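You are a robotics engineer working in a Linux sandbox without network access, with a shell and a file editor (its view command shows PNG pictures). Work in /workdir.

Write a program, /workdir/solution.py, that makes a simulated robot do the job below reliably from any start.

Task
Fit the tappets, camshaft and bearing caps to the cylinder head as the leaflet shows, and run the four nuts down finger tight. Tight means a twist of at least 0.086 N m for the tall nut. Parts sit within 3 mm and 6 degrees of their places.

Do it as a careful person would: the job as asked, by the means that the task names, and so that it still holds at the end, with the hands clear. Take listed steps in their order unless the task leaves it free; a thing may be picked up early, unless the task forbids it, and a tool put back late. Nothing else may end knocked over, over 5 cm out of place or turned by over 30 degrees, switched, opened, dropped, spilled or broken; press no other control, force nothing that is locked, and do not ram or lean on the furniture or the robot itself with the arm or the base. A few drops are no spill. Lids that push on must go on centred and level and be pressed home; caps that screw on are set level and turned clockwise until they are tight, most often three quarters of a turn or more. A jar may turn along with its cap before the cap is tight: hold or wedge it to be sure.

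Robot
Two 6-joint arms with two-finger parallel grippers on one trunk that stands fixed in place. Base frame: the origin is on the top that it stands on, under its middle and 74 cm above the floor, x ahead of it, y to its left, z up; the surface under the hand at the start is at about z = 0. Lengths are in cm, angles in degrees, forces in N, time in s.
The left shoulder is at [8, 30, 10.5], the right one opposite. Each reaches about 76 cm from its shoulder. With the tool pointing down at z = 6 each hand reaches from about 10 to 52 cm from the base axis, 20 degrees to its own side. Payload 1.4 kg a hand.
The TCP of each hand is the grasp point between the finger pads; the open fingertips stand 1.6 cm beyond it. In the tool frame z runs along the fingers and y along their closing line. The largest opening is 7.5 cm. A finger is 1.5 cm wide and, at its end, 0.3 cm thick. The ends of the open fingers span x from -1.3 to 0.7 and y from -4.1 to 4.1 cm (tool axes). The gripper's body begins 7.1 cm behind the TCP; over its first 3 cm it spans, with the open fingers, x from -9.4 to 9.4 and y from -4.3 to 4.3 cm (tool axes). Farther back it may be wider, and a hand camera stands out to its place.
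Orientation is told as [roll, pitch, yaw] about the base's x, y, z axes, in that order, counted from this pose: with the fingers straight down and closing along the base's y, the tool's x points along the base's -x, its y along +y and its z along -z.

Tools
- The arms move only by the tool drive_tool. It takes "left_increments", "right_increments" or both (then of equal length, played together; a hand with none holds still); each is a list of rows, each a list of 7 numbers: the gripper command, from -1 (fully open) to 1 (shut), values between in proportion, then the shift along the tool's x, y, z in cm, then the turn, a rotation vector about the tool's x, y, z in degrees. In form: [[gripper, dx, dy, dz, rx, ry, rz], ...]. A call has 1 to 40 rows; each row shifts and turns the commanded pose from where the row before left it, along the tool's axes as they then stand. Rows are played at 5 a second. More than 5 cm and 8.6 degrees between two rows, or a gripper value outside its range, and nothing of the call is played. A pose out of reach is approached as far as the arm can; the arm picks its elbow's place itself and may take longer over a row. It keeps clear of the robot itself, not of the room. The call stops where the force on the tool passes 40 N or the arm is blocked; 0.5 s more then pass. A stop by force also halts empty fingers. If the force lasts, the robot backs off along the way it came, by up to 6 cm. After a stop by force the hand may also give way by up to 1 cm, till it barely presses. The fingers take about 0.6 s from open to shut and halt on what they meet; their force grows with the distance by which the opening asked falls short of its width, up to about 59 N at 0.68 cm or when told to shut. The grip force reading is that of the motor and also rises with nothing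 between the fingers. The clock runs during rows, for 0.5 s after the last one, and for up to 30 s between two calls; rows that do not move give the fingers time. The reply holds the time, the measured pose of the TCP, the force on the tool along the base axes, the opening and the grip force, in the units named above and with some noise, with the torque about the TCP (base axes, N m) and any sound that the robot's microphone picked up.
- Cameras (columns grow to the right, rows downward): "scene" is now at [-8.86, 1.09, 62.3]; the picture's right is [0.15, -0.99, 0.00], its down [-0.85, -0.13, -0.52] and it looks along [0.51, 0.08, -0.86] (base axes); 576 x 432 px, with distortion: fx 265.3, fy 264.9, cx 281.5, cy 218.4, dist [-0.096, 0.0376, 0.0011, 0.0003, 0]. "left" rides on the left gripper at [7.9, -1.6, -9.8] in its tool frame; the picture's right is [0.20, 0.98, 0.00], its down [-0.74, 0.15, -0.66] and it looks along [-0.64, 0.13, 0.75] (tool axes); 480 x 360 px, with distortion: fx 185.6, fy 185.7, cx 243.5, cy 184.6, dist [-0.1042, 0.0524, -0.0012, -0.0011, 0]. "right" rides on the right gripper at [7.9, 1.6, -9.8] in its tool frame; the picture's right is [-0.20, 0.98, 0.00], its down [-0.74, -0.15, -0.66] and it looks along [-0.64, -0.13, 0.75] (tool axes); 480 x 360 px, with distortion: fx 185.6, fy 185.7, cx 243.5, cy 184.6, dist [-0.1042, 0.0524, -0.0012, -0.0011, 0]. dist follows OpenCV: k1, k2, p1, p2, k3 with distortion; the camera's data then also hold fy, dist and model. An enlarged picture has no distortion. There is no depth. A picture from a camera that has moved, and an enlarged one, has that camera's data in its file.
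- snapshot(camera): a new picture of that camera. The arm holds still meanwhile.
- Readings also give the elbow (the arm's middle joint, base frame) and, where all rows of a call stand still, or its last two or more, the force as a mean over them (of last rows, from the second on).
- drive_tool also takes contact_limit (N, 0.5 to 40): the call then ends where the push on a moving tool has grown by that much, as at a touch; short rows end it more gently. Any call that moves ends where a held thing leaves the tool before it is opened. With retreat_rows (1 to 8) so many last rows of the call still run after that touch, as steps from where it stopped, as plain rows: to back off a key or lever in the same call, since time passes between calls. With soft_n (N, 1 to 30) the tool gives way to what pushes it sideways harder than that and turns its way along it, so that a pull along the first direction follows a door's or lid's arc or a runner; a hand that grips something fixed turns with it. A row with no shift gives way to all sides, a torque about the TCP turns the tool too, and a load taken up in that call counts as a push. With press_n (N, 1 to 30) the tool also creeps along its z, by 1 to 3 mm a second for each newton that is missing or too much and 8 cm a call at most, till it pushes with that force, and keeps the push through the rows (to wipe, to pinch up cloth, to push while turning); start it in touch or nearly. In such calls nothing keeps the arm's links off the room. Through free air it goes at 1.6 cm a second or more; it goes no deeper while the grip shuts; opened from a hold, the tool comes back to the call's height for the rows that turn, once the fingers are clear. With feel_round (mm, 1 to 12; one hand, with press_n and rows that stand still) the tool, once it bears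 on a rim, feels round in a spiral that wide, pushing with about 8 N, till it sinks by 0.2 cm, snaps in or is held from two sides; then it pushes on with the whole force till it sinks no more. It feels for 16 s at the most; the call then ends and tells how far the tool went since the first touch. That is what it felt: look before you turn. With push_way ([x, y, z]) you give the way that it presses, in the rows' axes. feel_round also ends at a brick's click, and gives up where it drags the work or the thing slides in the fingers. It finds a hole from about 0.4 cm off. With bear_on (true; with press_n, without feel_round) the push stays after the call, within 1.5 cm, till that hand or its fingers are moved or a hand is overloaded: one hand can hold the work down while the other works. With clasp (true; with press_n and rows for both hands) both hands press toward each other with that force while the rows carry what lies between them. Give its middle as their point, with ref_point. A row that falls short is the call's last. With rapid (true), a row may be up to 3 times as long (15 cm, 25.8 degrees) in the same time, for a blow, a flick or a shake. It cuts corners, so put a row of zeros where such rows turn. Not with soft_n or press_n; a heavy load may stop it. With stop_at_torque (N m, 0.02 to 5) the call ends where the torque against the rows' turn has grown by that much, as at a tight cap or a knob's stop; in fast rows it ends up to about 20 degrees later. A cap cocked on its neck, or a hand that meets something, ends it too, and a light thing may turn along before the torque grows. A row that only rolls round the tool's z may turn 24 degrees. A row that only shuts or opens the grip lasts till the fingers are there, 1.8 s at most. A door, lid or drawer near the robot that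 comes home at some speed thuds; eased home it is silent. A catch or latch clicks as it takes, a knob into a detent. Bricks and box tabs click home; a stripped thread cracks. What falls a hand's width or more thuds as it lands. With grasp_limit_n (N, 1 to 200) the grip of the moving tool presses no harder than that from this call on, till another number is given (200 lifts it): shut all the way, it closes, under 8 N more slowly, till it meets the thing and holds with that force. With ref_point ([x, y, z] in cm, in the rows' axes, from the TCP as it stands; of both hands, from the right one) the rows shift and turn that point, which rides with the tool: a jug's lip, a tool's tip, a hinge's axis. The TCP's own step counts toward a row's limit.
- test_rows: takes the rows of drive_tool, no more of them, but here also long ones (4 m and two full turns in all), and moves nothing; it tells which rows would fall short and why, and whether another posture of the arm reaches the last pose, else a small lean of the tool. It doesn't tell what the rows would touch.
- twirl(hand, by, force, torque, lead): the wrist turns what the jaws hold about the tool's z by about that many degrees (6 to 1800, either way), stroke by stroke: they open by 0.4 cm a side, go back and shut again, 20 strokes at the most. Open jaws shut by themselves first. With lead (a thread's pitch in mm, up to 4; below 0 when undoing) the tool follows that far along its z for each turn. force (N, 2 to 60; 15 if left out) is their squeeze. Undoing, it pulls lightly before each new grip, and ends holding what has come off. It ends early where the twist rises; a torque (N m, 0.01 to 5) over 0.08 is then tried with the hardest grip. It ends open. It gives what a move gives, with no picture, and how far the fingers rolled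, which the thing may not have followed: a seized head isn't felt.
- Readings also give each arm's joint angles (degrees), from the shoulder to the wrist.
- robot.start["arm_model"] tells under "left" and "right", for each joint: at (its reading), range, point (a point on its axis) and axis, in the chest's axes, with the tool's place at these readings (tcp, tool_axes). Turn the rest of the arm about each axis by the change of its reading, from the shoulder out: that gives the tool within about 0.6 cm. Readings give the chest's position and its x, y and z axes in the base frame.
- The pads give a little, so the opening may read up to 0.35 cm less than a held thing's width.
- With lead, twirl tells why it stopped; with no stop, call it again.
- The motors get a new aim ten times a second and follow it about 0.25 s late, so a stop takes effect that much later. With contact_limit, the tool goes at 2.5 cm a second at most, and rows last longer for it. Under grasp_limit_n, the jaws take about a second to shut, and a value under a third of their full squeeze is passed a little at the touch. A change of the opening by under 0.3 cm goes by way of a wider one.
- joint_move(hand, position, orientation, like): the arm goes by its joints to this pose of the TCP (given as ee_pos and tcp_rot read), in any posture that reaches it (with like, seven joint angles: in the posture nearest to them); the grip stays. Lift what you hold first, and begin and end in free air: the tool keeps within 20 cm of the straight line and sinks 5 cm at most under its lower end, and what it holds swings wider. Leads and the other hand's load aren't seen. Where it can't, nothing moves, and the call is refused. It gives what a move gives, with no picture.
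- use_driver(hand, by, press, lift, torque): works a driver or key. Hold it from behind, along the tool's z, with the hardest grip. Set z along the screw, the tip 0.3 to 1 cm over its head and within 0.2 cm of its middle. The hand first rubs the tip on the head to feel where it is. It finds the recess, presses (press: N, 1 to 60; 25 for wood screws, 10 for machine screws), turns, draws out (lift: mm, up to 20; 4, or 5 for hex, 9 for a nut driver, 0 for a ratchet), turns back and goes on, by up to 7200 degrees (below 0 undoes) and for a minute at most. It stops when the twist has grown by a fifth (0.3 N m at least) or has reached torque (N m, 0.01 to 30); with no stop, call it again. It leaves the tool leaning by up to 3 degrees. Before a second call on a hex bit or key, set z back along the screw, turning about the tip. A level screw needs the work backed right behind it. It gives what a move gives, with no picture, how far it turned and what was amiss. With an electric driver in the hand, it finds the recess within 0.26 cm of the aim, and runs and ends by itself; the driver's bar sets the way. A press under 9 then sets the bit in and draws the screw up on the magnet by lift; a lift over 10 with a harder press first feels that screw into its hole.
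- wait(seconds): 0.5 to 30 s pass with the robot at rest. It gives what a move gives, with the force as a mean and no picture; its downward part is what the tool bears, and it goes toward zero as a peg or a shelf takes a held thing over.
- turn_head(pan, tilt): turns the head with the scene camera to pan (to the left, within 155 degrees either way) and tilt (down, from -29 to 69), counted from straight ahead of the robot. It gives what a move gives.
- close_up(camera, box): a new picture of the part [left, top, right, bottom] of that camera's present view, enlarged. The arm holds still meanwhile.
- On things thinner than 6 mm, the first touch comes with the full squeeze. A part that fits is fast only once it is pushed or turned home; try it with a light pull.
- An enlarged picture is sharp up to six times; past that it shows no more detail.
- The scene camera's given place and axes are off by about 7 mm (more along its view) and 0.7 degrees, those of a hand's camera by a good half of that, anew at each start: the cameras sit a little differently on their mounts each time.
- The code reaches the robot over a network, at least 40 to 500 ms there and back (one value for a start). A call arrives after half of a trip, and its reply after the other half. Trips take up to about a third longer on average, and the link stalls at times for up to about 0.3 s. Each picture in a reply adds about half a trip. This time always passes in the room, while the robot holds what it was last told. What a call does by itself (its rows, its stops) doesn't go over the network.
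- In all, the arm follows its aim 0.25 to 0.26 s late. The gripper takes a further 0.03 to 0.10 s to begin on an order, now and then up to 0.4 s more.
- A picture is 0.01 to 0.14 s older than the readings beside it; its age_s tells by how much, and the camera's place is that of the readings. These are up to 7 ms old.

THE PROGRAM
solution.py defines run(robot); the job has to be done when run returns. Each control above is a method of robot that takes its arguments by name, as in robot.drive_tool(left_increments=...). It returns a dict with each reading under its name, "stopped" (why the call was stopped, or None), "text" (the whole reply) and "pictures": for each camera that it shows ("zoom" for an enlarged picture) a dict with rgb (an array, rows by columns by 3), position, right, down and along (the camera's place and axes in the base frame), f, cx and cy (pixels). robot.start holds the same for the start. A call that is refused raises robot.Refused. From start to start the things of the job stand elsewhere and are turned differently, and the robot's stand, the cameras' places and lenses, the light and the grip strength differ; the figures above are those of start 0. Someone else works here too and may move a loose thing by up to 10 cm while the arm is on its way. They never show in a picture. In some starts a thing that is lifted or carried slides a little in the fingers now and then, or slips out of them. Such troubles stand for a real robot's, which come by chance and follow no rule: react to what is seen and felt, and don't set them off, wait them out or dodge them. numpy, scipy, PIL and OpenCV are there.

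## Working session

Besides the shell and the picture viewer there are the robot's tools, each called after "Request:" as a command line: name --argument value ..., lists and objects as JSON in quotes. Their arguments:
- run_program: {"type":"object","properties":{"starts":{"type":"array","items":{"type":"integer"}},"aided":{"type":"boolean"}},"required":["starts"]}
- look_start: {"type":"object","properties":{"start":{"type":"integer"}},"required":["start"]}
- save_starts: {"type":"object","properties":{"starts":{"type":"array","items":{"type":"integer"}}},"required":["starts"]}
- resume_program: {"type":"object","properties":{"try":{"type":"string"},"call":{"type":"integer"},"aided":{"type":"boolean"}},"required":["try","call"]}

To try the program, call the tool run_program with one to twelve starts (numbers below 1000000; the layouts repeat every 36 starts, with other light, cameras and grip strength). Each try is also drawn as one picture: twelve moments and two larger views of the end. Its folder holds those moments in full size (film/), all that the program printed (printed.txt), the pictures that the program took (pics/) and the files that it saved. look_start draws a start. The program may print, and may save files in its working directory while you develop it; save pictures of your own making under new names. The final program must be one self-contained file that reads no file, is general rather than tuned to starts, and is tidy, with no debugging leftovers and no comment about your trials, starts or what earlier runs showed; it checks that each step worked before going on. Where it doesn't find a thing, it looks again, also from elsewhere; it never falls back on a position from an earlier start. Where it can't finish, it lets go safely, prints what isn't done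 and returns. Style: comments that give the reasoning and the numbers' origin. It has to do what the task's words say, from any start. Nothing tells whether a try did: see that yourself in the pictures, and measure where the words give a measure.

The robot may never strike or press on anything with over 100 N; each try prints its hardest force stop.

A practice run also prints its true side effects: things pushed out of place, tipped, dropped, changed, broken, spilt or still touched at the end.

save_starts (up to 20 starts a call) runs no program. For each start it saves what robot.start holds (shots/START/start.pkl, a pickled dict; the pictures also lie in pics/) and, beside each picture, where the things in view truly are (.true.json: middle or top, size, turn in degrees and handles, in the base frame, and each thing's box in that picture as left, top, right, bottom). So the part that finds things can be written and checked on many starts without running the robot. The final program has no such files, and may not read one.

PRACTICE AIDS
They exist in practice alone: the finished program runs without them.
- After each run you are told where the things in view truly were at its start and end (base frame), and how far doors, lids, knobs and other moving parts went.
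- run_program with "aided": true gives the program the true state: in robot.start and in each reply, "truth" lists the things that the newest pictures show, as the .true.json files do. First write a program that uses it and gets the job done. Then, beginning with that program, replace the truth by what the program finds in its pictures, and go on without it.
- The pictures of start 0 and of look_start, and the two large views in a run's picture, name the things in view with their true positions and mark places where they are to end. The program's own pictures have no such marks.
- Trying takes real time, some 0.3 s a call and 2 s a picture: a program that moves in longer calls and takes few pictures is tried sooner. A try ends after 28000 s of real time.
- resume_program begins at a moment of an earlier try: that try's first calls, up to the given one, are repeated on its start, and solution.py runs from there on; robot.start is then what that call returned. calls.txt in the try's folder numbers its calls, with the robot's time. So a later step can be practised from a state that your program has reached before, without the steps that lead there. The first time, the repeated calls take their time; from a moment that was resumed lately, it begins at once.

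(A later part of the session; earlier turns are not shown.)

```bash
cd /workdir && cat src/f_eyes.py src/g_cell.py
```

```text
# ---------------------------------------------------------------- cameras and calibration

class Eye:
    """A camera, on an arm or (without one) on the pole. Its views carry `pose`, where it truly was."""

    def __init__(self, robot, name, arm=None):
        self.robot, self.name, self.arm = robot, name, arm
        picture = robot.start["pictures"][name]
        self.size = np.array(picture["rgb"].shape[1::-1], float)
        self.f, self.c = picture["f"], np.array([picture["cx"], picture["cy"]])
        self.bulge = picture["dist"][:2]
        self.error = np.eye(4)  # the pole camera's true place in its told axes
        self.read = View(picture).read

    def where(self):
        return self.arm.tool() @ self.arm.mount if self.arm else self.read @ self.error

    def develop(self, picture):
        view = View(picture)
        self.read, view.eye = view.read, self
        if self.arm:
            self.arm.note_pose(view.read @ inv(self.arm.told_mount))
            view.q = self.arm.q + self.arm.play
            view.fingers = moved(Fingers(self.arm.opening).screens, inv(self.arm.mount))
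        else:
            view.fingers = []
        view.pose = self.where()
        return view

    def snapshot(self):
        return self.develop(self.robot.snapshot(camera=self.name)["pictures"][self.name])

    def pixels(self, points, camera=None):
        """Where points show in the plain picture, and which of them lie in it."""
        q = apply(inv(self.where() if camera is None else camera), points)
        xy = q[..., :2] / np.maximum(q[..., 2:], 1e-3)
        r2 = np.minimum((xy ** 2).sum(-1, keepdims=True), 1.5)
        pixels = self.c + self.f * xy * (1 + self.bulge[0] * r2 + self.bulge[1] * r2 ** 2)
        return pixels, (q[..., 2] > 2) & ((pixels > 0) & (pixels < self.size)).all(-1)

    def zoom(self, points, margin=0.0, widest=1.0):
        """A close-up of the points with `margin` cm round them, at most that share of the picture wide."""
        points = np.atleast_2d(points)
        pixels, shown = self.pixels(points)
        if not shown.any():
            raise Trouble(f"the {self.name} camera does not face what it should look at")
        low, high = pixels[shown].min(0), pixels[shown].max(0)
        pad = 2 * margin * self.f / np.linalg.norm(points[shown].mean(0) - self.where()[:3, 3])
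        size = self.size * np.clip(((high - low + pad) / self.size).max(), 1 / 6, widest)
        corner = np.clip((low + high - size) / 2, 0, self.size - size)
        frame = [int(round(v)) for v in (*corner, *(corner + size))]
        return self.develop(self.robot.close_up(camera=self.name, box=frame)["pictures"]["zoom"])


def loosened(info, T, shift, degrees):
    """What is known of a model at T in a camera's axes, if that camera is itself unsure by so much."""
    A = adjoint(inv(T))
    return np.linalg.inv(np.linalg.inv(info + 1e-3 * np.eye(6)) + A @ np.linalg.inv(prior_of(shift, degrees)) @ A.T)


class Calibration:
    """Joint errors, camera mounts and the head's place, solved together from all sightings so far."""

    # How far each unknown may be off at first: joint offsets (degrees; the wrist has the large ones), their give
    # (degrees for a cm of the hand's lever), the arm's place (cm), and a camera's place (cm) and turn (degrees).
    ARM = np.r_[0.5, 0.4, 0.5, 2.5, 2.5, 3.0, 0.004, 0.004, 0.008, 0.015, [0.2] * 3, [0.35] * 6]
    GIVE = np.array([0.013, 0.013, 0.013, 0.045])
    POLE = np.r_[0.6, 0.6, 1.0, [0.6] * 3]

    def __init__(self, eyes, head):
        self.eyes, self.first_head, self.head = eyes, head, head
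        self.spans = {"left": slice(0, 19), "right": slice(19, 38), "scene": slice(38, 44)}
        self.scale = np.r_[self.ARM, self.ARM, self.POLE, 3.0, 3.0, 5.0]
        self.x = np.zeros(len(self.scale))
        self.sightings = {name: [] for name in eyes}

    def add(self, view, fit, of_head=True):
        """A fit of the head or, in a hand's camera, of that hand's fingers."""
        slack = (0.02, 0.05) if not of_head else (0.05, 0.17) if view.eye.arm else (0.1, 0.1)
        weight = np.linalg.cholesky(loosened(fit.info, fit.T, *slack)).T
        self.sightings[view.eye.name].append((view.q if view.eye.arm else view.read, inv(fit.T), weight, of_head))

    def unpack(self, x, name):
        """A camera's joint errors and mount, and the head's pose."""
        values = x * self.scale
        own, arm = values[self.spans[name]], self.eyes[name].arm
        mount = nudge(arm.told_mount if arm else np.eye(4), np.r_[own[-6:-3], np.radians(own[-3:])])
        if arm:  # the readings are right where the arm first stood, whatever the offsets are
            own[6:10] += self.GIVE
            own[10:13] += (arm.chain.tool(arm.first_q) - arm.chain.tool(arm.first_q + own[:6]))[:3, 3]
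        return own[:-6], mount, self.first_head @ flat_pose(values[-3], values[-2], 0, values[-1])

    def misses(self, x, name):
        errors, mount, head = self.unpack(x, name)
        arm = self.eyes[name].arm
        at, seen, weight, of_head = (np.array(column) for column in zip(*self.sightings[name]))
        carrier = arm.tool(at, errors) if arm else at
        D = seen @ np.where(of_head[:, None, None], np.linalg.inv(carrier @ mount) @ head, inv(mount))
        return np.einsum("nij,nj->ni", weight, np.c_[D[:, :3, 3], turn_of(D[:, :3, :3])])

    def solve(self):
        n = len(self.x)
        for _ in range(5):
            A, b = np.eye(n), -self.x
            for name in (name for name in self.eyes if self.sightings[name]):
                miss = self.misses(self.x, name)
                trust = 1 / (1 + (miss ** 2).sum(1) / 30)  # a sighting that disagrees with the rest counts less
                J = np.zeros(miss.shape + (n,))
                for i in np.r_[self.spans[name], n - 3:n]:
                    J[..., i] = (self.misses(self.x + 1e-4 * np.eye(n)[i], name) - miss) / 1e-4
                A += np.einsum("s,sij,sik->jk", trust, J, J)
                b = b - np.einsum("s,sij,si->j", trust, J, miss)
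            self.x = self.x + np.linalg.solve(A, b)
        for name, eye in self.eyes.items():
            errors, mount, self.head = self.unpack(self.x, name)
            if eye.arm:
                eye.arm.errors, eye.arm.mount = errors, mount
            else:
                eye.error = mount


# ---------------------------------------------------------------- the work cell: what stands where

SIDES = {"left": 1, "right": -1}
# The camera's pole with its foot and the strip that it hides behind itself, and the plates that the arms stand on.
STAND = [drum((0, 0, 0), (0, 0, 5), 5.3, 12), drum((0, 0, 0), (-8, 0, 36), 2.6, 8)]
STAND += [box((-35, -9), (-1.5, 1.5), (0, 45))]
STAND += [box((1.5, 9.1), (y - 10.2, y + 10.2), (0, 0.8)) for y in (-30, 30)]
# Until the parts are found, any spot of the mat may hold one, the camshaft's sprocket being the tallest.
ANY_PART = [box((-20, 80), (-80, 80), (0, 5.5))]
EITHER_WAY = (np.eye(4), flat_pose(0, 2.5, 0, 180))  # the head's plate looks the same end for end


def on_plane(view, pixels, z):
    """Where the rays through the pixels meet the level z, and which of them go down at all."""
    rays = view.ray(pixels) @ view.pose[:3, :3].T
    down = rays[..., 2] < -0.05
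    return view.pose[:3, 3] + rays * ((z - view.pose[2, 3]) / np.minimum(rays[..., 2], -0.05))[..., None], down


def grid_of(view):
    return np.stack(np.meshgrid(np.arange(view.size[0]), np.arange(view.size[1])), -1)


def head_in(view, model):
    """The head in a view from the pole, found by the two red ends of its plate."""
    r, g, b = np.log(view.soft(0.6) + 12).transpose(2, 0, 1)
    red = cv2.dilate(((r - g > 0.35) & (g - b < 0.3)).astype(np.uint8), np.ones((2, 2)))
    ends = [(x, y, 0.6) for x in np.arange(-5.5, 6) for y in (-14.3, -13.3, 15.9, 16.9)]
    beside = [(x, y, 0.6) for x in np.arange(-5.5, 6) for y in (-18, -6, 8, 20.5)]
    places = np.array([(x, y, 0) for x in np.arange(5, 55.0) for y in np.arange(-35, 36.0)])
    ranked = []
    for yaw in range(0, 180, 5):
        pixels = view.pixel(apply(inv(view.pose), places[:, None] + np.r_[ends, beside] @ about(Z, yaw).T))
        u, v = np.clip(np.rint(pixels).astype(int), 0, view.size - 1).transpose(2, 0, 1)
        hits = red[v, u].reshape(len(places), 2, -1, 4).mean(2)
        # Each end counts by its root, so that two half hidden ends beat one patch of something red.
        score = np.sqrt(hits[:, 0, :2].mean(1)) + np.sqrt(hits[:, 0, 2:].mean(1)) - 2 * hits[:, 1].mean(1)
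        ranked.append((score.max(), yaw, places[score.argmax()]))
    guesses = [inv(view.pose) @ flat_pose(*at, yaw) @ T for _, yaw, at in best_first(ranked)[:5] for T in EITHER_WAY]
    return search(view, model, guesses, prior_of((3, 3, 1), (1, 1, 6)), 4.0, tries=6)


def levelled(T):
    """The nearest pose that stands upright on the mat."""
    return flat_pose(T[0, 3], T[1, 3], 0, yaw_of(T[:3, 0]))


def postures_at(arm, points, lean, side, roll):
    """The postures, where it has any, for the tool at the points, its tip leaning outward and sideways, and rolled."""
    bearing = np.degrees(np.arctan2(*(points - arm.chain.base)[:, 1::-1].T))
    q = arm.posture(poses(points, spin(2, bearing) @ spin(1, -lean) @ TOOL_DOWN @ spin(0, side) @ spin(2, roll)))
    return q[arm.chain.room(q) > 3]


def parked(arm, bearing=20.0):
    """The arm folded up over its own corner, turned outward by the bearing."""
    return np.array([SIDES[arm.side] * bearing, -25, 115, 65, 90, 0])


class Part:
    """A loose part: lying at `rests`, or held by `arm` at `held` in the tool's axes."""

    def __init__(self, model, rests, sure=0.0, askew=False):
        self.model, self.rests = model, rests
        self.sure = sure  # by how much its fits so far, added up, have beaten those of it turned over
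        self.handled = False
        self.arm = self.held = None
        self.place = None  # its place on the head, once it is fitted there
        self.askew = askew  # it has fallen onto something and may lean any way
        self.threaded = self.snug = self.tight = False  # of a nut: it has run down some, met the cap, and been checked

    @property
    def pose(self):
        return self.arm.tool() @ self.held if self.arm else self.rests

    @property
    def middle(self):
        return apply(self.pose, self.model.middle)

    def solids(self):
        return moved(self.model.solids, self.pose)


class Cell:
    """The robot and everything it knows of the table."""

    def __init__(self, robot):
        self.robot = robot
        self.arms = {side: Arm(robot, side) for side in SIDES}
        self.eyes = {side: Eye(robot, side, arm) for side, arm in self.arms.items()}
        self.eyes["scene"] = Eye(robot, "scene")
        self.head_model, self.leaflet_model = Head(), Leaflet()
        self.calibration = self.leaflet = self.mat = None
        self.parts = []
        self.unknown = ANY_PART
        self.rng = np.random.default_rng(1)

    @property
    def head(self):
        return self.calibration.head

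    def fixtures(self):
        solids = list(STAND)
        if self.calibration:
            solids += moved(self.head_model.bulk + rest_solids(), self.head)
        if self.leaflet is not None:
            solids += moved(self.leaflet_model.solids, self.leaflet)
        if self.mat is not None:  # a wall stands along the mat's far edge
            far = min(apply(inv(self.head), self.mat.corners)[:, 0].max(), 47.0) - 1
            solids.append(box((far, far + 10), (-120, 120), (0, 120)).moved(self.head))
        return solids

    def part_solids(self, but=None):
        return [solid for part in self.parts if part is not but for solid in part.solids()]

    def other(self, arm):
        return next(other for other in self.arms.values() if other is not arm)

    def obstacles(self, arm, but=None, others=None):
        """All that is in an arm's way; `others` is a posture that the other arm will have by then."""
        loose = [s for part in self.parts if part is not but and not part.arm for s in part.solids()]
        return self.fixtures() + loose + self.unknown + self.other(arm).solids(others)

    def park(self, arm, bearing=20.0):
        goal = parked(arm, bearing)
        if np.abs(arm.q - goal).max() > 3:
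            arm.travel(goal, self.obstacles(arm), 2.5)
        if arm.adrift:
            arm.settle(arm.tool(goal), 0.15, 3)

    def aim_scene(self, pan, tilt=60.0):
        self.robot.turn_head(pan=float(pan), tilt=float(tilt))
        return self.eyes["scene"].snapshot()

    def find_head(self):
        eye = self.eyes["scene"]
        for pan in (0, 30, -30, 60, -60):
            view = self.aim_scene(pan)
            fit = head_in(view, self.head_model)
            if fit.score < 0.55:
                continue
            rough = view.pose @ fit.T
            view = eye.zoom(apply(rough, self.head_model.plate.corners), 5.0)
            guesses = [inv(view.pose) @ rough @ T for T in EITHER_WAY]
            fit = search(view, self.head_model, guesses, prior_of(2, 2), 2.0)
            if fit.score > 0.6:
                self.calibration = Calibration(self.eyes, levelled(view.pose @ fit.T))
                self.calibration.add(view, fit)
                self.calibration.solve()
                return
        raise Trouble("the cylinder head is not to be seen")

    def sight_fingers(self, arm):
        """Pin the hand camera's place against the open fingers."""
        model = Fingers(arm.opening)
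        tips = [(x, s * model.half, z) for s in (-1, 1) for x, z in ((0.6, 1.5), (-2.7, -1), (0.6, -4))]
        view = self.eyes[arm.side].zoom(apply(arm.tool(), tips), 1.5)
        T = inv(arm.mount)
        reach = 1.2 * view.f / np.linalg.norm(T[:3, 3])
        starts = [swung(view, T, shift) for _, shift in best_shifts(view, model, T, reach, count=2)]
        fit = max((fit_edges(view, model, start, prior_of(0.4, 0.4), 12, (), T) for start in starts + [T]),
                  key=lambda fit: fit.score)
        if fit.score > 0.6:
            self.calibration.add(view, fit, of_head=False)
        return fit

    def bodies(self, but=None):
        """The parts, the rest and the head, without the margins that keep a hand off them."""
        solids = rest_solids() + self.head_model.solids * (but is not self.head_model)
        return self.part_solids(but) + moved(solids, self.head)

    def screens(self, view, but=None):
        """What may hide a thing from a view, in its camera's axes."""
        return moved(self.bodies(but), inv(view.pose)) + view.fingers

    def sight_head(self, arm, near=None, unsure=False):
        """Fit the head in a hand's camera, note the sighting, and give the head's pose as this arm has it."""
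        eye = self.eyes[arm.side]
        if near is None:
            view = eye.zoom(apply(self.head, self.head_model.edges(10 * Z).arrays()[0]), 1.0, 0.7 if unsure else 0.5)
        else:
            view = eye.zoom(near, 7.0, 0.5)
        T, screens = inv(view.pose) @ self.head, self.screens(view, self.head_model)
        middle = apply(inv(T), view.ray(view.size / 2) * np.linalg.norm(apply(T, 7 * Z)) * 0.9)
        if unsure:  # the roll joint has the largest error
            guesses = [inv(arm.mount) @ pose(R=about(Z, roll)) @ arm.mount @ T for roll in (0, -3, 3, -6, 6)]
            fit = search(view, self.head_model, guesses, prior_of(2, 4), 4.0, screens, point=middle)
        else:
            # Fitted parts may hide most of it; the calibration then has to make up for what does not show.
            point = middle if near is None else apply(inv(self.head), near)
            prior = prior_of(0.7, 1.5) if near is None else prior_at(T, 0.15, 0.5, point)
            fit = search(view, self.head_model, [T], prior, 1.0 if near is None else 0.5, screens, 2, point)
        self.shown(view, self.head_model, fit, screens)  # dev
        if fit.score < 0.6 or fit.count < (100 if near is None else 20):
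            return None
        self.calibration.add(view, fit)
        return view.pose @ fit.T

    def calibrate(self, arm, count=6):
        """Look at the head from postures that differ as much as they can, at first from well away."""
        self.sight_fingers(arm)
        n, rng, eye = 1500, self.rng, self.eyes[arm.side]
        points = apply(self.head, rng.uniform((-18, -22, 4), (8, 22, 22), (n, 3)))
        q = postures_at(arm, points, rng.uniform(-5, 40, n), rng.normal(0, 10, n), rng.uniform(-100, 100, n))
        marks = apply(self.head, [(x, y, 8) for x in (-4, 4) for y in (-11, -6, 0, 6, 13)])
        cameras = arm.tool(q) @ arm.mount
        pixels = np.array([eye.pixels(marks, camera)[0] for camera in cameras])
        facing = (np.abs(pixels / eye.size - (0.5, 0.35)) < 0.27).all(-1).mean(1)
        q = q[(facing > 0.55) & (cameras[:, 2, 3] > 17)]
        done = []
        for _ in range(2 * count):
            solids = self.obstacles(arm)
            margin = 2.9 if len(done) < 2 else 2.0
            unlike = np.min([np.linalg.norm((q - p) / [20, 15, 20, 15, 10, 50], axis=1) for p in done], axis=0) \
                if done else arm.tool(q)[:, 2, 3]
            unlike[arm.gaps(q, solids) < margin] = -1
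            if len(done) == count or unlike.max() < 0:
                break
            goal, q = q[unlike.argmax()], np.delete(q, unlike.argmax(), 0)
            if arm.route(goal, solids, margin) is None:
                continue
            arm.travel(goal, solids, margin)
            if self.sight_head(arm, unsure=len(done) < 4) is not None:
                done.append(goal)
                self.calibration.solve()
        if len(done) < 3:
            raise Trouble(f"the {arm.side} camera does not make out the head")
```

```bash
cd /workdir && cat src/h_find.py src/i_plan.py
```

```text
# ---------------------------------------------------------------- finding the loose parts

def greenness(view, sigma=0.8):
    """Log of green over red: about 0.45 on the mat and 0 on metal, whatever the light."""
    soft = view.soft(sigma)
    return np.log((soft[..., 1] + 12) / (soft[..., 0] + 12))


def silhouette(view, solids, grow=0.0):
    """The pixels that solids (base axes) cover, each grown by so many cm."""
    mask = np.zeros(view.size[::-1], np.uint8)
    for solid in solids:
        q = apply(inv(view.pose), solid.corners)
        front, back = q[q[:, 2] >= 2], q[q[:, 2] < 2]
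        if len(front):
            share = (2 - front[:, 2:]) / (back[:, 2] - front[:, 2:])  # cut off 2 cm before the lens
            q = np.r_[front, (front[:, None] + (back - front[:, None]) * share[..., None]).reshape(-1, 3)]
            pixels = view.pixel(q[:, None] + ring_points((0, 0, 0), grow, 6)).reshape(-1, 2)
            cv2.fillConvexPoly(mask, cv2.convexHull(np.rint(pixels).astype(np.int32)), 1)
    return mask > 0


def mat_in(view):
    """The mat as a thin solid: the hull of the picture's large green areas."""
    green = greenness(view, 1.5)
    green = (green > np.percentile(green, 90) - 0.17).astype(np.uint8)
    _, labels, stats, _ = cv2.connectedComponentsWithStats(cv2.erode(green, np.ones((3, 3))))
    ground, down = on_plane(view, grid_of(view), 0.0)
    points = ground[down & (labels > 0) & (stats[labels, cv2.CC_STAT_AREA] > 300)][:, :2]
    outline = cv2.approxPolyDP(cv2.convexHull(points.astype(np.float32)), 1.0, True)[:, 0]
    return Solid([(x, y, z) for x, y in outline for z in (-50, 50)])


def leaflet_in(view, model, head, screens):
    """The card stands behind the head and faces the same way, give or take."""
    guesses = [inv(view.pose) @ head @ flat_pose(x, y, 0, yaw)
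               for x in (27, 34) for y in (-6, 6) for yaw in (-10, 0, 10)]
    return search(view, model, guesses, prior_of((6, 6, 0.5), (0.7, 0.7, 6)), 8.0, screens, 8, 13 * Z)


def lying(model, lie, yaw, spot):
    """A model in one of its ways to lie, turned by the yaw, with its middle over the spot."""
    T = flat_pose(0, 0, 0, yaw) @ lie
    return pose((np.asarray(spot) - apply(T, model.middle)) * [1, 1, 0]) @ T


class Patch:
    """A connected part of a picture that shows something unknown, lying on the mat or on one of the solids."""

    def __init__(self, view, mask, solids=()):
        self.view, self.mask, pixels = view, mask, np.argwhere(mask)[:, ::-1]
        level, some = 1.2, pixels[::1 + len(pixels) // 60]  # the middle of a part is about 1.2 cm over its support
        if solids:
            levels = np.arange(15, level, -0.5)
            near = clearance(np.array([on_plane(view, some, z)[0] for z in levels])[..., None, :], 0.0, solids) < level
            level = max(levels[np.maximum.accumulate(near).mean(1) > 0.4], default=level)
        self.points = on_plane(view, pixels, level)[0]
        self.middle = self.points.mean(0)
        self.area = len(pixels) * (np.linalg.norm(self.middle - view.pose[:3, 3]) / view.f) ** 2
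        way = np.linalg.eigh(np.cov((self.points - self.middle)[:, :2].T) + 1e-6 * np.eye(2))[1][:, 1]
        self.yaw, self.length = yaw_of(way), np.ptp(self.points[:, :2] @ way)
        colours = np.log(view.soft(0.7)[mask] + 12)
        self.brass = np.mean(colours[:, 0] - colours[:, 2] > 0.45)

    def middle_at(self, level):
        """Its middle, if what it shows is at that height."""
        eye = self.view.pose[:3, 3]
        return eye + (self.middle - eye) * (eye[2] - level) / (eye[2] - self.middle[2])

    def yaw_for(self, model):
        """A long part lies along a long patch; of any other it tells no direction."""
        return self.yaw if min(model.length, self.length) > 5 else None


def patches_of(view, mask, solids=()):
    """The patches of a mask that are no mere specks, the largest first."""
    count, labels, stats, _ = cv2.connectedComponentsWithStats(mask.astype(np.uint8))
    found = [Patch(view, labels == i, solids) for i in range(1, count) if stats[i, cv2.CC_STAT_AREA] > 5]
    return sorted((patch for patch in found if patch.area > 0.6), key=lambda patch: -patch.area)


class Finder(Cell):
    """Looks for the loose parts."""

    def __init__(self, robot):
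        super().__init__(robot)
        self.large, self.small = Tappet("large tappet", 1.45), Tappet("small tappet", 1.2)
        self.camshaft, self.cap, self.nut = Camshaft(), Cap(), Nut()
        self.wanted = {self.large: 2, self.small: 2, self.camshaft: 1, self.cap: 2, self.nut: 4}
        self.lost = set()  # the kinds of part that have been dropped, and so may lie in any way
        self.doubted = []  # parts that were not as the pole had seen them
        self.unseen = None

    def missing(self):
        return [model for model, count in self.wanted.items() if sum(p.model is model for p in self.parts) < count]

    def on_head(self, T):
        x, y, z = apply(inv(self.head), T[:3, 3])
        return abs(x) < 7 and -14 < y < 17 and z > 4

    def known(self, view):
        """All that a view should show, apart from the camera's own housing."""
        arms = [s for arm in self.arms.values() for s in arm.solids() if s.distance(view.pose[:3, 3]) > 1]
        return self.fixtures() + self.part_solids() + arms

    def find_room(self):
        """The mat with the wall behind it, and the leaflet."""
        bearing = yaw_of(apply(self.head, 30 * X))
        for pan, tilt in ((0, 60), (bearing, 50), (bearing - 20, 45), (bearing + 20, 55)):
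            view = self.aim_scene(pan, tilt)
            if self.mat is None:
                self.mat = mat_in(view)
            screens = moved([s for arm in self.arms.values() for s in arm.solids()], inv(view.pose))
            fit = leaflet_in(view, self.leaflet_model, self.head, screens)
            self.shown(view, self.leaflet_model, fit, screens)  # dev
            if fit.score > 0.6 and fit.count > 80:
                self.leaflet = levelled(view.pose @ fit.T)
                return
        raise Trouble("the leaflet is not to be seen")

    def strange(self, view):
        """For each pixel 1 where bare mat should show and does not, -1 where it does, and 0 elsewhere."""
        ground, down = on_plane(view, grid_of(view), 0.0)
        free = down & (self.mat.distance(ground) < -2.5) & ~silhouette(view, self.known(view), 0.6)
        if free.sum() < 100:
            return np.zeros(free.shape, int)
        green, light = greenness(view), view.soft(0.8)[..., 1]
        strange = (green < np.median(green[free]) - 0.15) | (light < 0.3 * np.median(light[free]))
        return np.where(cv2.morphologyEx(strange.astype(np.uint8), cv2.MORPH_CLOSE, np.ones((3, 3))), 1, -1) * free

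    def patches(self, view):
        return patches_of(view, self.strange(view) > 0)

    def fit_part(self, view, model, guesses, reach, screens, prior=None, tries=3, any_roll=True):
        """The best fit from guesses in base axes. Without a prior the part is taken to lie level as guessed."""
        def level(T):
            return prior_at(view.pose @ T, (2, 2, 0.15), (0.5, 0.5, 10), model.middle)

        fit = search(view, model, [inv(view.pose) @ T for T in guesses], level if prior is None else prior,
                     reach, screens, tries, model.middle, isinstance(model, Tappet))
        if isinstance(model, Camshaft) and any_roll and fit.score > 0.3:  # only the lobes show how it is rolled
            rolled = [fit.T @ pose(R=about(Y, roll)) for roll in range(0, 360, 30)]
            fit = best_of(fit_edges(view, model, T, prior_of(0.3, (1, 15, 2)), 5.0, screens) for T in rolled)
            other = fit_edges(view, model, fit.T @ flat_pose(0, 0, 0, 180), prior_of(0.3, (1, 15, 2)), 5.0, screens)
            fit = other if other.merit > fit.merit + 0.03 else fit  # and only the collars which end is which
        return fit

    def admit(self, eye, model, T):
        """Note a part that has been seen from afar, unless this sight from the pole has been of no use before."""
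        middle = apply(T, model.middle)
        if not eye.arm and any(p.model is model and np.linalg.norm(p.middle - middle) < 1.5 for p in self.doubted):
            return False
        self.parts.append(Part(model, T, float(model not in self.lost and T[2, 2] > 0.9)))
        return True

    def lies_at(self, model, rank, spot, yaw=None):
        """Guesses for a part in one of its lies; `yaw` is the direction of its length, if that is known."""
        lie, period = model.lies[rank]
        yaws = range(0, max(period, 1), 15) if yaw is None else \
            [yaw + flip + off for flip in range(0, period, 180) for off in (0, -6, 6, -14, 14)]
        return [lying(model, lie, yaw, spot) for yaw in yaws]

    def identify(self, view, patch):
        """Note the small part that explains the patch, if there is one. It is upright unless it clearly is not."""
        screens = moved(self.known(view), inv(view.pose))
        models = [m for m in self.missing() if (m is self.nut) == (patch.brass > 0.4) or patch.length > 5]
        best = (0.0, None, None)
        for rank in range(4):
            for model in models:
                likely = rank == 0 or model in self.lost
                if model is self.camshaft or rank >= len(model.lies) or (not likely and best[0] > 0.6):
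                    continue
                level = apply(model.lies[rank][0], model.middle)[2]
                guesses = self.lies_at(model, rank, patch.middle_at(level), patch.yaw_for(model) if level < 2 else None)
                fit = self.fit_part(view, model, guesses, 1.0 + 0.5 * min(abs(model.length - patch.length), 8), screens)
                T = view.pose @ fit.T
                covered = (silhouette(view, moved(model.solids, T), 0.2) & patch.mask).sum() / patch.mask.sum()
                merit = fit.proof * min(1.0, 0.75 + covered / 2) * (covered > 0.1) - 0.1 * (not likely)
                self.shown(view, model, fit, screens, f"rank {rank} merit {merit:.2f} covered {covered:.2f}")  # dev
                if merit > best[0]:
                    best = (merit, model, T)
        return best[0] > 0.55 and self.admit(view.eye, *best[1:])

    def find_camshaft(self, view, patches):
        """Much of it may be hidden: try every way that it could lie through a patch without crossing bare mat."""
        strange = self.strange(view)
        strange[cv2.dilate((strange > 0).astype(np.uint8), np.ones((3, 3))) > 0] = 1
        yaws = np.arange(0, 180, 4.0)
        ways = spin(2, yaws)[:, None, :, 1]
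        spots = np.array([patch.middle_at(2.0) for patch in patches[:8]])  # its axis is about 2 cm up
        middles = spots[:, None, None] + ways * np.arange(-12, 12.5)[:, None]
        points = middles[..., None, :] + ways[..., None, :] * np.linspace(-11.5, 11.5, 24)[:, None]
        pixels = np.rint(view.pixel(apply(inv(view.pose), points))).astype(int)
        u, v = np.moveaxis(np.clip(pixels, 0, view.size - 1), -1, 0)
        seen = strange[v, u] * view.inside(pixels)
        merit = (seen > 0).sum(-1) - 2 * (seen < 0).sum(-1) + 4 * np.minimum(clearance(points, 1.1, self.fixtures()), 0)
        for _ in range(2):
            best = np.unravel_index(merit.argmax(), merit.shape)
            if merit[best] < 2:
                return
            spot, yaw = middles[best], yaws[best[1]]
            merit[(np.linalg.norm(middles - spot, axis=-1) < 5) & (np.abs(wrap(yaws - yaw, 180)) < 15)[:, None]] = 0
            if self.check_camshaft(view.eye, self.lies_at(self.camshaft, 0, spot, yaw), 3.0):
                return

    def check_camshaft(self, eye, guesses, reach, prior=None):
        view = eye.zoom(apply(guesses[0], corners_of(self.camshaft.solids)), 1 + reach)
        screens = moved(self.known(view), inv(view.pose))
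        fit = self.fit_part(view, self.camshaft, guesses, reach, screens, prior, 6)
        self.shown(view, self.camshaft, fit, screens)  # dev
        return fit.score > 0.65 and fit.count > 80 and self.admit(eye, self.camshaft, view.pose @ fit.T)

    def scan(self, eye):
        """Take a picture, and a close-up of each patch in it."""
        view = eye.snapshot()
        hidden = silhouette(view, self.known(view), 1.5)
        q = apply(inv(view.pose), self.unseen)
        u, v = np.clip(np.rint(view.pixel(q)).astype(int), 0, view.size - 1).T
        self.unseen = self.unseen[hidden[v, u] | (q[:, 2] < 2) | ~view.inside(view.pixel(q), 10)]
        patches = self.patches(view)
        if self.camshaft in self.missing() and patches and patches[0].length > 11:
            self.find_camshaft(view, patches)
        for patch in self.patches(view)[:20]:
            if self.missing() in ([], [self.camshaft]):
                break
            if silhouette(view, self.known(view), 0.6)[patch.mask].mean() > 0.8:
                continue
            close, reach = eye.zoom(patch.points, 3.0), 1.5 + patch.length / 2
            for _ in range(3):  # parts that lie close together make one patch
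                near = [p for p in self.patches(close) if np.linalg.norm(p.middle - patch.middle) < reach]
                if not (near and self.identify(close, near[0])):
                    break
        if self.camshaft in self.missing() and self.patches(view):
            self.find_camshaft(view, self.patches(view))

    def go_and_see(self, points, screens, worth, heights=(10, 26)):
        """Take the camera that can see the points best to them, and give its arm; `worth` rates the rays to them."""
        n, rng, views = 2000, self.rng, []
        for arm in self.arms.values():
            spots = rng.choice(points, n) + rng.uniform((-12, -12, heights[0]), (8, 12, heights[1]), (n, 3))
            q = postures_at(arm, spots, rng.uniform(-10, 50, n), rng.normal(0, 12, n), rng.uniform(-110, 110, n))
            q = np.r_[q[:200], [parked(arm)]]
            eye, hiding = self.eyes[arm.side], screens + self.other(arm).solids()
            for posture in q[arm.gaps(q, self.obstacles(arm)) > 2.5]:
                camera = arm.tool(posture) @ arm.mount
                pixels, shown = eye.pixels(points, camera)
                shown &= (np.abs(pixels / eye.size - (0.5, 0.27)) < (0.4, 0.21)).all(1)  # above the fingers
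                shown[shown] = in_sight(camera[:3, 3], points[shown], hiding)
                views.append((worth(points[shown] - camera[:3, 3]).sum(), arm, posture))
        for merit, arm, posture in best_first(views)[:5]:
            if merit > 0 and arm.route(posture, self.obstacles(arm), 2.5):
                arm.travel(posture, self.obstacles(arm), 2.5)
                return arm
        return None

    def survey(self):
        """Find the parts on the mat anew, from the pole."""
        for arm in self.arms.values():
            self.park(arm)
        self.parts, self.unknown = [part for part in self.parts if self.on_head(part.pose)], ANY_PART
        cells = np.array([(x, y, 1.0) for x in np.arange(-15, 75, 2.0) for y in np.arange(-70, 71, 2.0)])
        reach = np.min([np.linalg.norm(cells - arm.chain.base, axis=1) for arm in self.arms.values()], axis=0)
        cells = cells[(self.mat.distance(cells) < -3) & (reach > 7) & (reach < 60)]
        self.unseen = cells[clearance(cells[:, None], 0.0, self.fixtures(), -9) > 0.7]
        self.aim_scene(0)
        if self.camshaft in self.missing():
            rest = self.head @ REST
            self.check_camshaft(self.eyes["scene"], [rest, rest @ flat_pose(0, 0, 0, 180)], 1.0, prior_of(0.3, 1))
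        self.scan(self.eyes["scene"])

    def search_hidden(self):
        """Look behind the parked arms, then with the hands wherever the pole can't see."""
        if self.missing():
            for arm in self.arms.values():
                self.park(arm, -15)
            self.scan(self.eyes["scene"])
            for arm in self.arms.values():
                self.park(arm)
        for _ in range(10):
            if not self.missing() or not len(self.unseen):
                break
            screens = [Solid(s.corners, s.planes - (0, 0, 0, 0.7)) for s in self.fixtures()]
            arm = self.go_and_see(self.unseen, screens, lambda rays: np.linalg.norm(rays, axis=1) < 50)
            self.note("viewpoint", arm and arm.side, len(self.unseen), [m.name for m in self.missing()])  # dev
            if arm:
                self.scan(self.eyes[arm.side])
                self.park(arm)


# ---------------------------------------------------------------- planning which hand takes what where

RISE = 4.0  # a hand comes down onto a part and leaves it straight, over this height
MOVE = 3.0  # the cost of setting a part down and taking it up again, against 0.2 to 1.5 for an awkward posture
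WIDE, NARROW = 1.6, 0.8  # by how much the fingers open beyond a part: with room to spare, and without


def reach_costs(arm, tools):
    """What tool poses cost by how near the joints come to their limits; endless where the arm can't get.

    Near full stretch the joints' friction moves the tool the most, so that costs too. So do a low hand, and one near
    the pole, where the robot's guard may halt it.
    """
    q = arm.posture(np.array([tools, up(tools, RISE), drawn_back(tools, RISE)]))
    room = arm.chain.room(q).min(0)
    stretch = np.clip(70 - q[0, ..., 2], 0, None) / 50
    low = np.clip(np.degrees(np.arccos(np.clip(-tools[..., 2, 2], -1, 1))) - 30, 0, None) / 20
    pole = np.clip(17 - np.linalg.norm(tools[..., :2, 3], axis=-1), 0, None) / 5
    snags = sum(1.5 * np.exp(-(apart(q[0], snag) / 10) ** 2) for snag in arm.snags)
    costs = 3 / np.maximum(room, 2) + np.abs(q[0, ..., 5]) / 150 + stretch + low + pole + snags
    return np.where(room > 2, costs, np.inf)


def room_costs(arm, tools, opening, solids, slack=0.0):
    """What tool poses cost by how near the hand comes to other things on its way down and up."""
    costs, slanting = np.zeros(len(tools)), np.abs(tools[:, 2, 1]) > 0.05
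    for way, height in [(up, 0), *itertools.product((up, drawn_back), (RISE / 4, RISE / 2, RISE))]:
        for some in np.array_split(np.flatnonzero((costs < np.inf) & (slanting | (way is up))), 1 + len(tools) // 300):
            if len(some):
                gaps = arm.gaps(arm.posture(way(tools[some], height)), solids, opening, tips=0.8) + slack
                costs[some] = np.maximum(costs[some], np.where(gaps > 0.1, 0.15 / np.clip(gaps, 0.1, 1), np.inf))
    return costs


class Move:
    """An arm takes a part with the tool at `grasp` in the part's axes, which is about `hold` in those axes after
    their `turn`. It is brought to `end`, which is goal number `goal` or, if that is None, a stop on the way."""

    def __init__(self, cost, arm, grasp, turn, hold, opening, end, goal):
        self.cost, self.arm, self.grasp, self.turn, self.hold = cost, arm, grasp, turn, hold
        self.opening, self.end, self.goal = opening, end, goal


class Planner(Finder):
    """Chooses holds, and stops on the mat where one hold or one arm can't do the whole way."""

    def __init__(self, robot):
        super().__init__(robot)
        self.setbacks = 0  # of the step in hand; each makes the choice more random, so that it doesn't repeat itself

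    def slots(self, part, count, lies):
        """Random free spots on the mat that the pole's camera sees: the part's poses there, and which lie each has."""
        model, n, rng = part.model, 6 * count, self.rng
        spots, kinds = rng.uniform((8, -45, 0), (50, 45, 0), (n, 3)), rng.integers(len(lies), size=n)
        slots = np.array([lying(model, lies[kind], rng.uniform(0, 360), spot) for spot, kind in zip(spots, kinds)])
        balls = balls_of(model, 1.5)[:, :3] @ slots[:, :3, :3].transpose(0, 2, 1) + slots[:, None, :3, 3]
        solids = self.fixtures() + self.part_solids(part)
        solids += [s for arm in self.arms.values() for s in arm.solids(parked(arm))]
        free = (clearance(balls, 0.0, solids, -9) > 2.5) & (self.mat.distance(balls).max(1) < -8)
        free &= in_sight(self.eyes["scene"].where()[:3, 3], spots + Z, solids)
        return slots[free][:count], kinds[free][:count]

    def allowances(self, part):
        """For ever tighter spots: skews, which are poses a little off the part's own, for it gives way as the
        fingers close on it; and a slack (cm), for the soft arm lets a finger brush past what is next to the part."""
        if part.model is self.camshaft:  # it only rolls, but may be held by less of the fingertips
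            skews = [up(part.pose, rise) @ pose(R=about(Y, roll)) for rise in (0, 0.2, 0.4) for roll in (0, 5)]
        else:
            turns = self.rng.uniform(-1, 1, (30, 3)) * np.radians([13, 13, 4 if part.model is self.cap else 18])
            centred = pose(-part.middle) @ part.pose
            skews = [pose(part.middle + self.rng.uniform(0, 0.3) * Z, turn(t)) @ centred for t in turns]
        return [([], 0.0), (skews, 0.0), (skews, 0.3)]

    def allowed(self, arm, tool, opening):
        """Close to the robot's own feet, ask it whether it would go there, and a little nearer still."""
        feet = np.array([np.zeros(3)] + [other.chain.base for other in self.arms.values()]) - tool[:3, 3]
        toward = feet[np.linalg.norm(feet, axis=1).argmin()]
        if np.linalg.norm(toward) > 24:
            return True
        nearer = pose(0.3 * unit(toward)) @ tool
        q = arm.posture(np.array([drawn_back(tool, RISE), nearer, up(nearer, RISE)]))
        return np.isfinite(q).all() and arm.route(q[0], self.obstacles(arm), 1.5, opening, q[1:]) is not None

    def plan(self, part, grips, goals, slots=(), skews=(), slack=0.0, extra=0.0):
        """The first move of the cheapest way to any goal, or None; `extra` is what each goal costs in itself.

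        Reach is quickly reckoned for all stations; room is slow to check, so only for those on the best way so far.
        """
        arms = list(self.arms.values())
        stations = np.array([part.pose, *skews, *goals, *slots])[:, None] @ grips.turns
        first = 1 + len(skews)
        tools = stations[:, None] @ grips.holds[:, None]
        costs = np.array([reach_costs(arm, tools) for arm in arms])  # by arm, station, hold and turn
        costs += grips.efforts[:, None] / 2 + self.rng.uniform(0, 0.5 * self.setbacks, costs.shape)
        costs[:, 1:first] += 0.5
        solids = [self.obstacles(arm, part) for arm in arms]
        openings = [grips.width + (NARROW if self.on_head(T) or (skews and i < first) else WIDE)
                    for i, T in enumerate(stations[:, 0])]
        ends = np.full(len(stations), np.inf)
        ends[first:first + len(goals)] = extra
        checked = set()
        while True:
            best, value = costs.min(-1), ends
            for _ in range(4):
                arrivals = (best + value[:, None])[:, first:]
                ways = best + arrivals.min(1)[:, None] + MOVE
                value = np.where(ends < np.inf, ends, ways.min((0, 2)))
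            moves, here = [], value[:first].argmin()
            cost = value[here]
            if cost == np.inf:
                return None
            while ends[here] == np.inf:
                a, hold = np.unravel_index(ways[:, here].argmin(), ways[:, here].shape)
                moves.append((a, hold, here, first + arrivals[a, :, hold].argmin()))
                here = moves[-1][3]
            new = {(a, station) for a, _, *both in moves for station in both} - checked
            if not new:
                a, hold, i, j = moves[0]
                start, end = ((k, hold, costs[a, k, hold].argmin()) for k in (i, j))
                barred = [at for at in (start, end) if not self.allowed(arms[a], tools[at], openings[at[0]])]
                if not barred:
                    return Move(cost, arms[a], inv(part.pose) @ tools[start], grips.turns[start[2]], grips.holds[hold],
                                openings[i], stations[j, end[2]], j - first if ends[j] < np.inf else None)
                costs[a][barred[0]] = np.inf
            for a, i in new:
                near = np.isfinite(costs[a, i])
                costs[a, i, near] += room_costs(arms[a], tools[i, near], openings[i], solids[a], slack * (i < first))
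            checked |= new

    def upright(self, part):
        return part.model is self.camshaft or angle_between(part.pose[:3, 2], Z) < 25

    def plan_with_stops(self, part, goal):
        for skews, slack in self.allowances(part):
            count = (200 if part.model is self.camshaft else 40) * (2 if skews else 1)
            move = self.plan(part, part.model.grips, [goal], self.slots(part, count, part.model.waits)[0], skews, slack)
            if move:
                return move
        return None

    def plan_righting(self, part):
        """A move toward standing a toppled part on the mat, and how it will lie after that move."""
        for allowance, (grips, ends, waits) in itertools.product(self.allowances(part), part.model.righting(part.pose)):
            goals, kinds = self.slots(part, 120, [release for release, _ in ends])
            tilts = np.array([angle_between(release[2, :3] * np.sign(release[2] @ lie[2]), lie[2, :3])
                              for release, lie in ends])
            move = self.plan(part, grips, goals, self.slots(part, 50, waits)[0], *allowance, tilts[kinds] / 15)
            if move and move.goal is None:
                return move, move.end
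            if move:
                release, lie = ends[kinds[move.goal]]
                yaw = yaw_of((goals[move.goal] @ inv(release))[:3, 0])
                return move, lying(part.model, lie, yaw, apply(move.end, part.model.middle))
        return None, None
```

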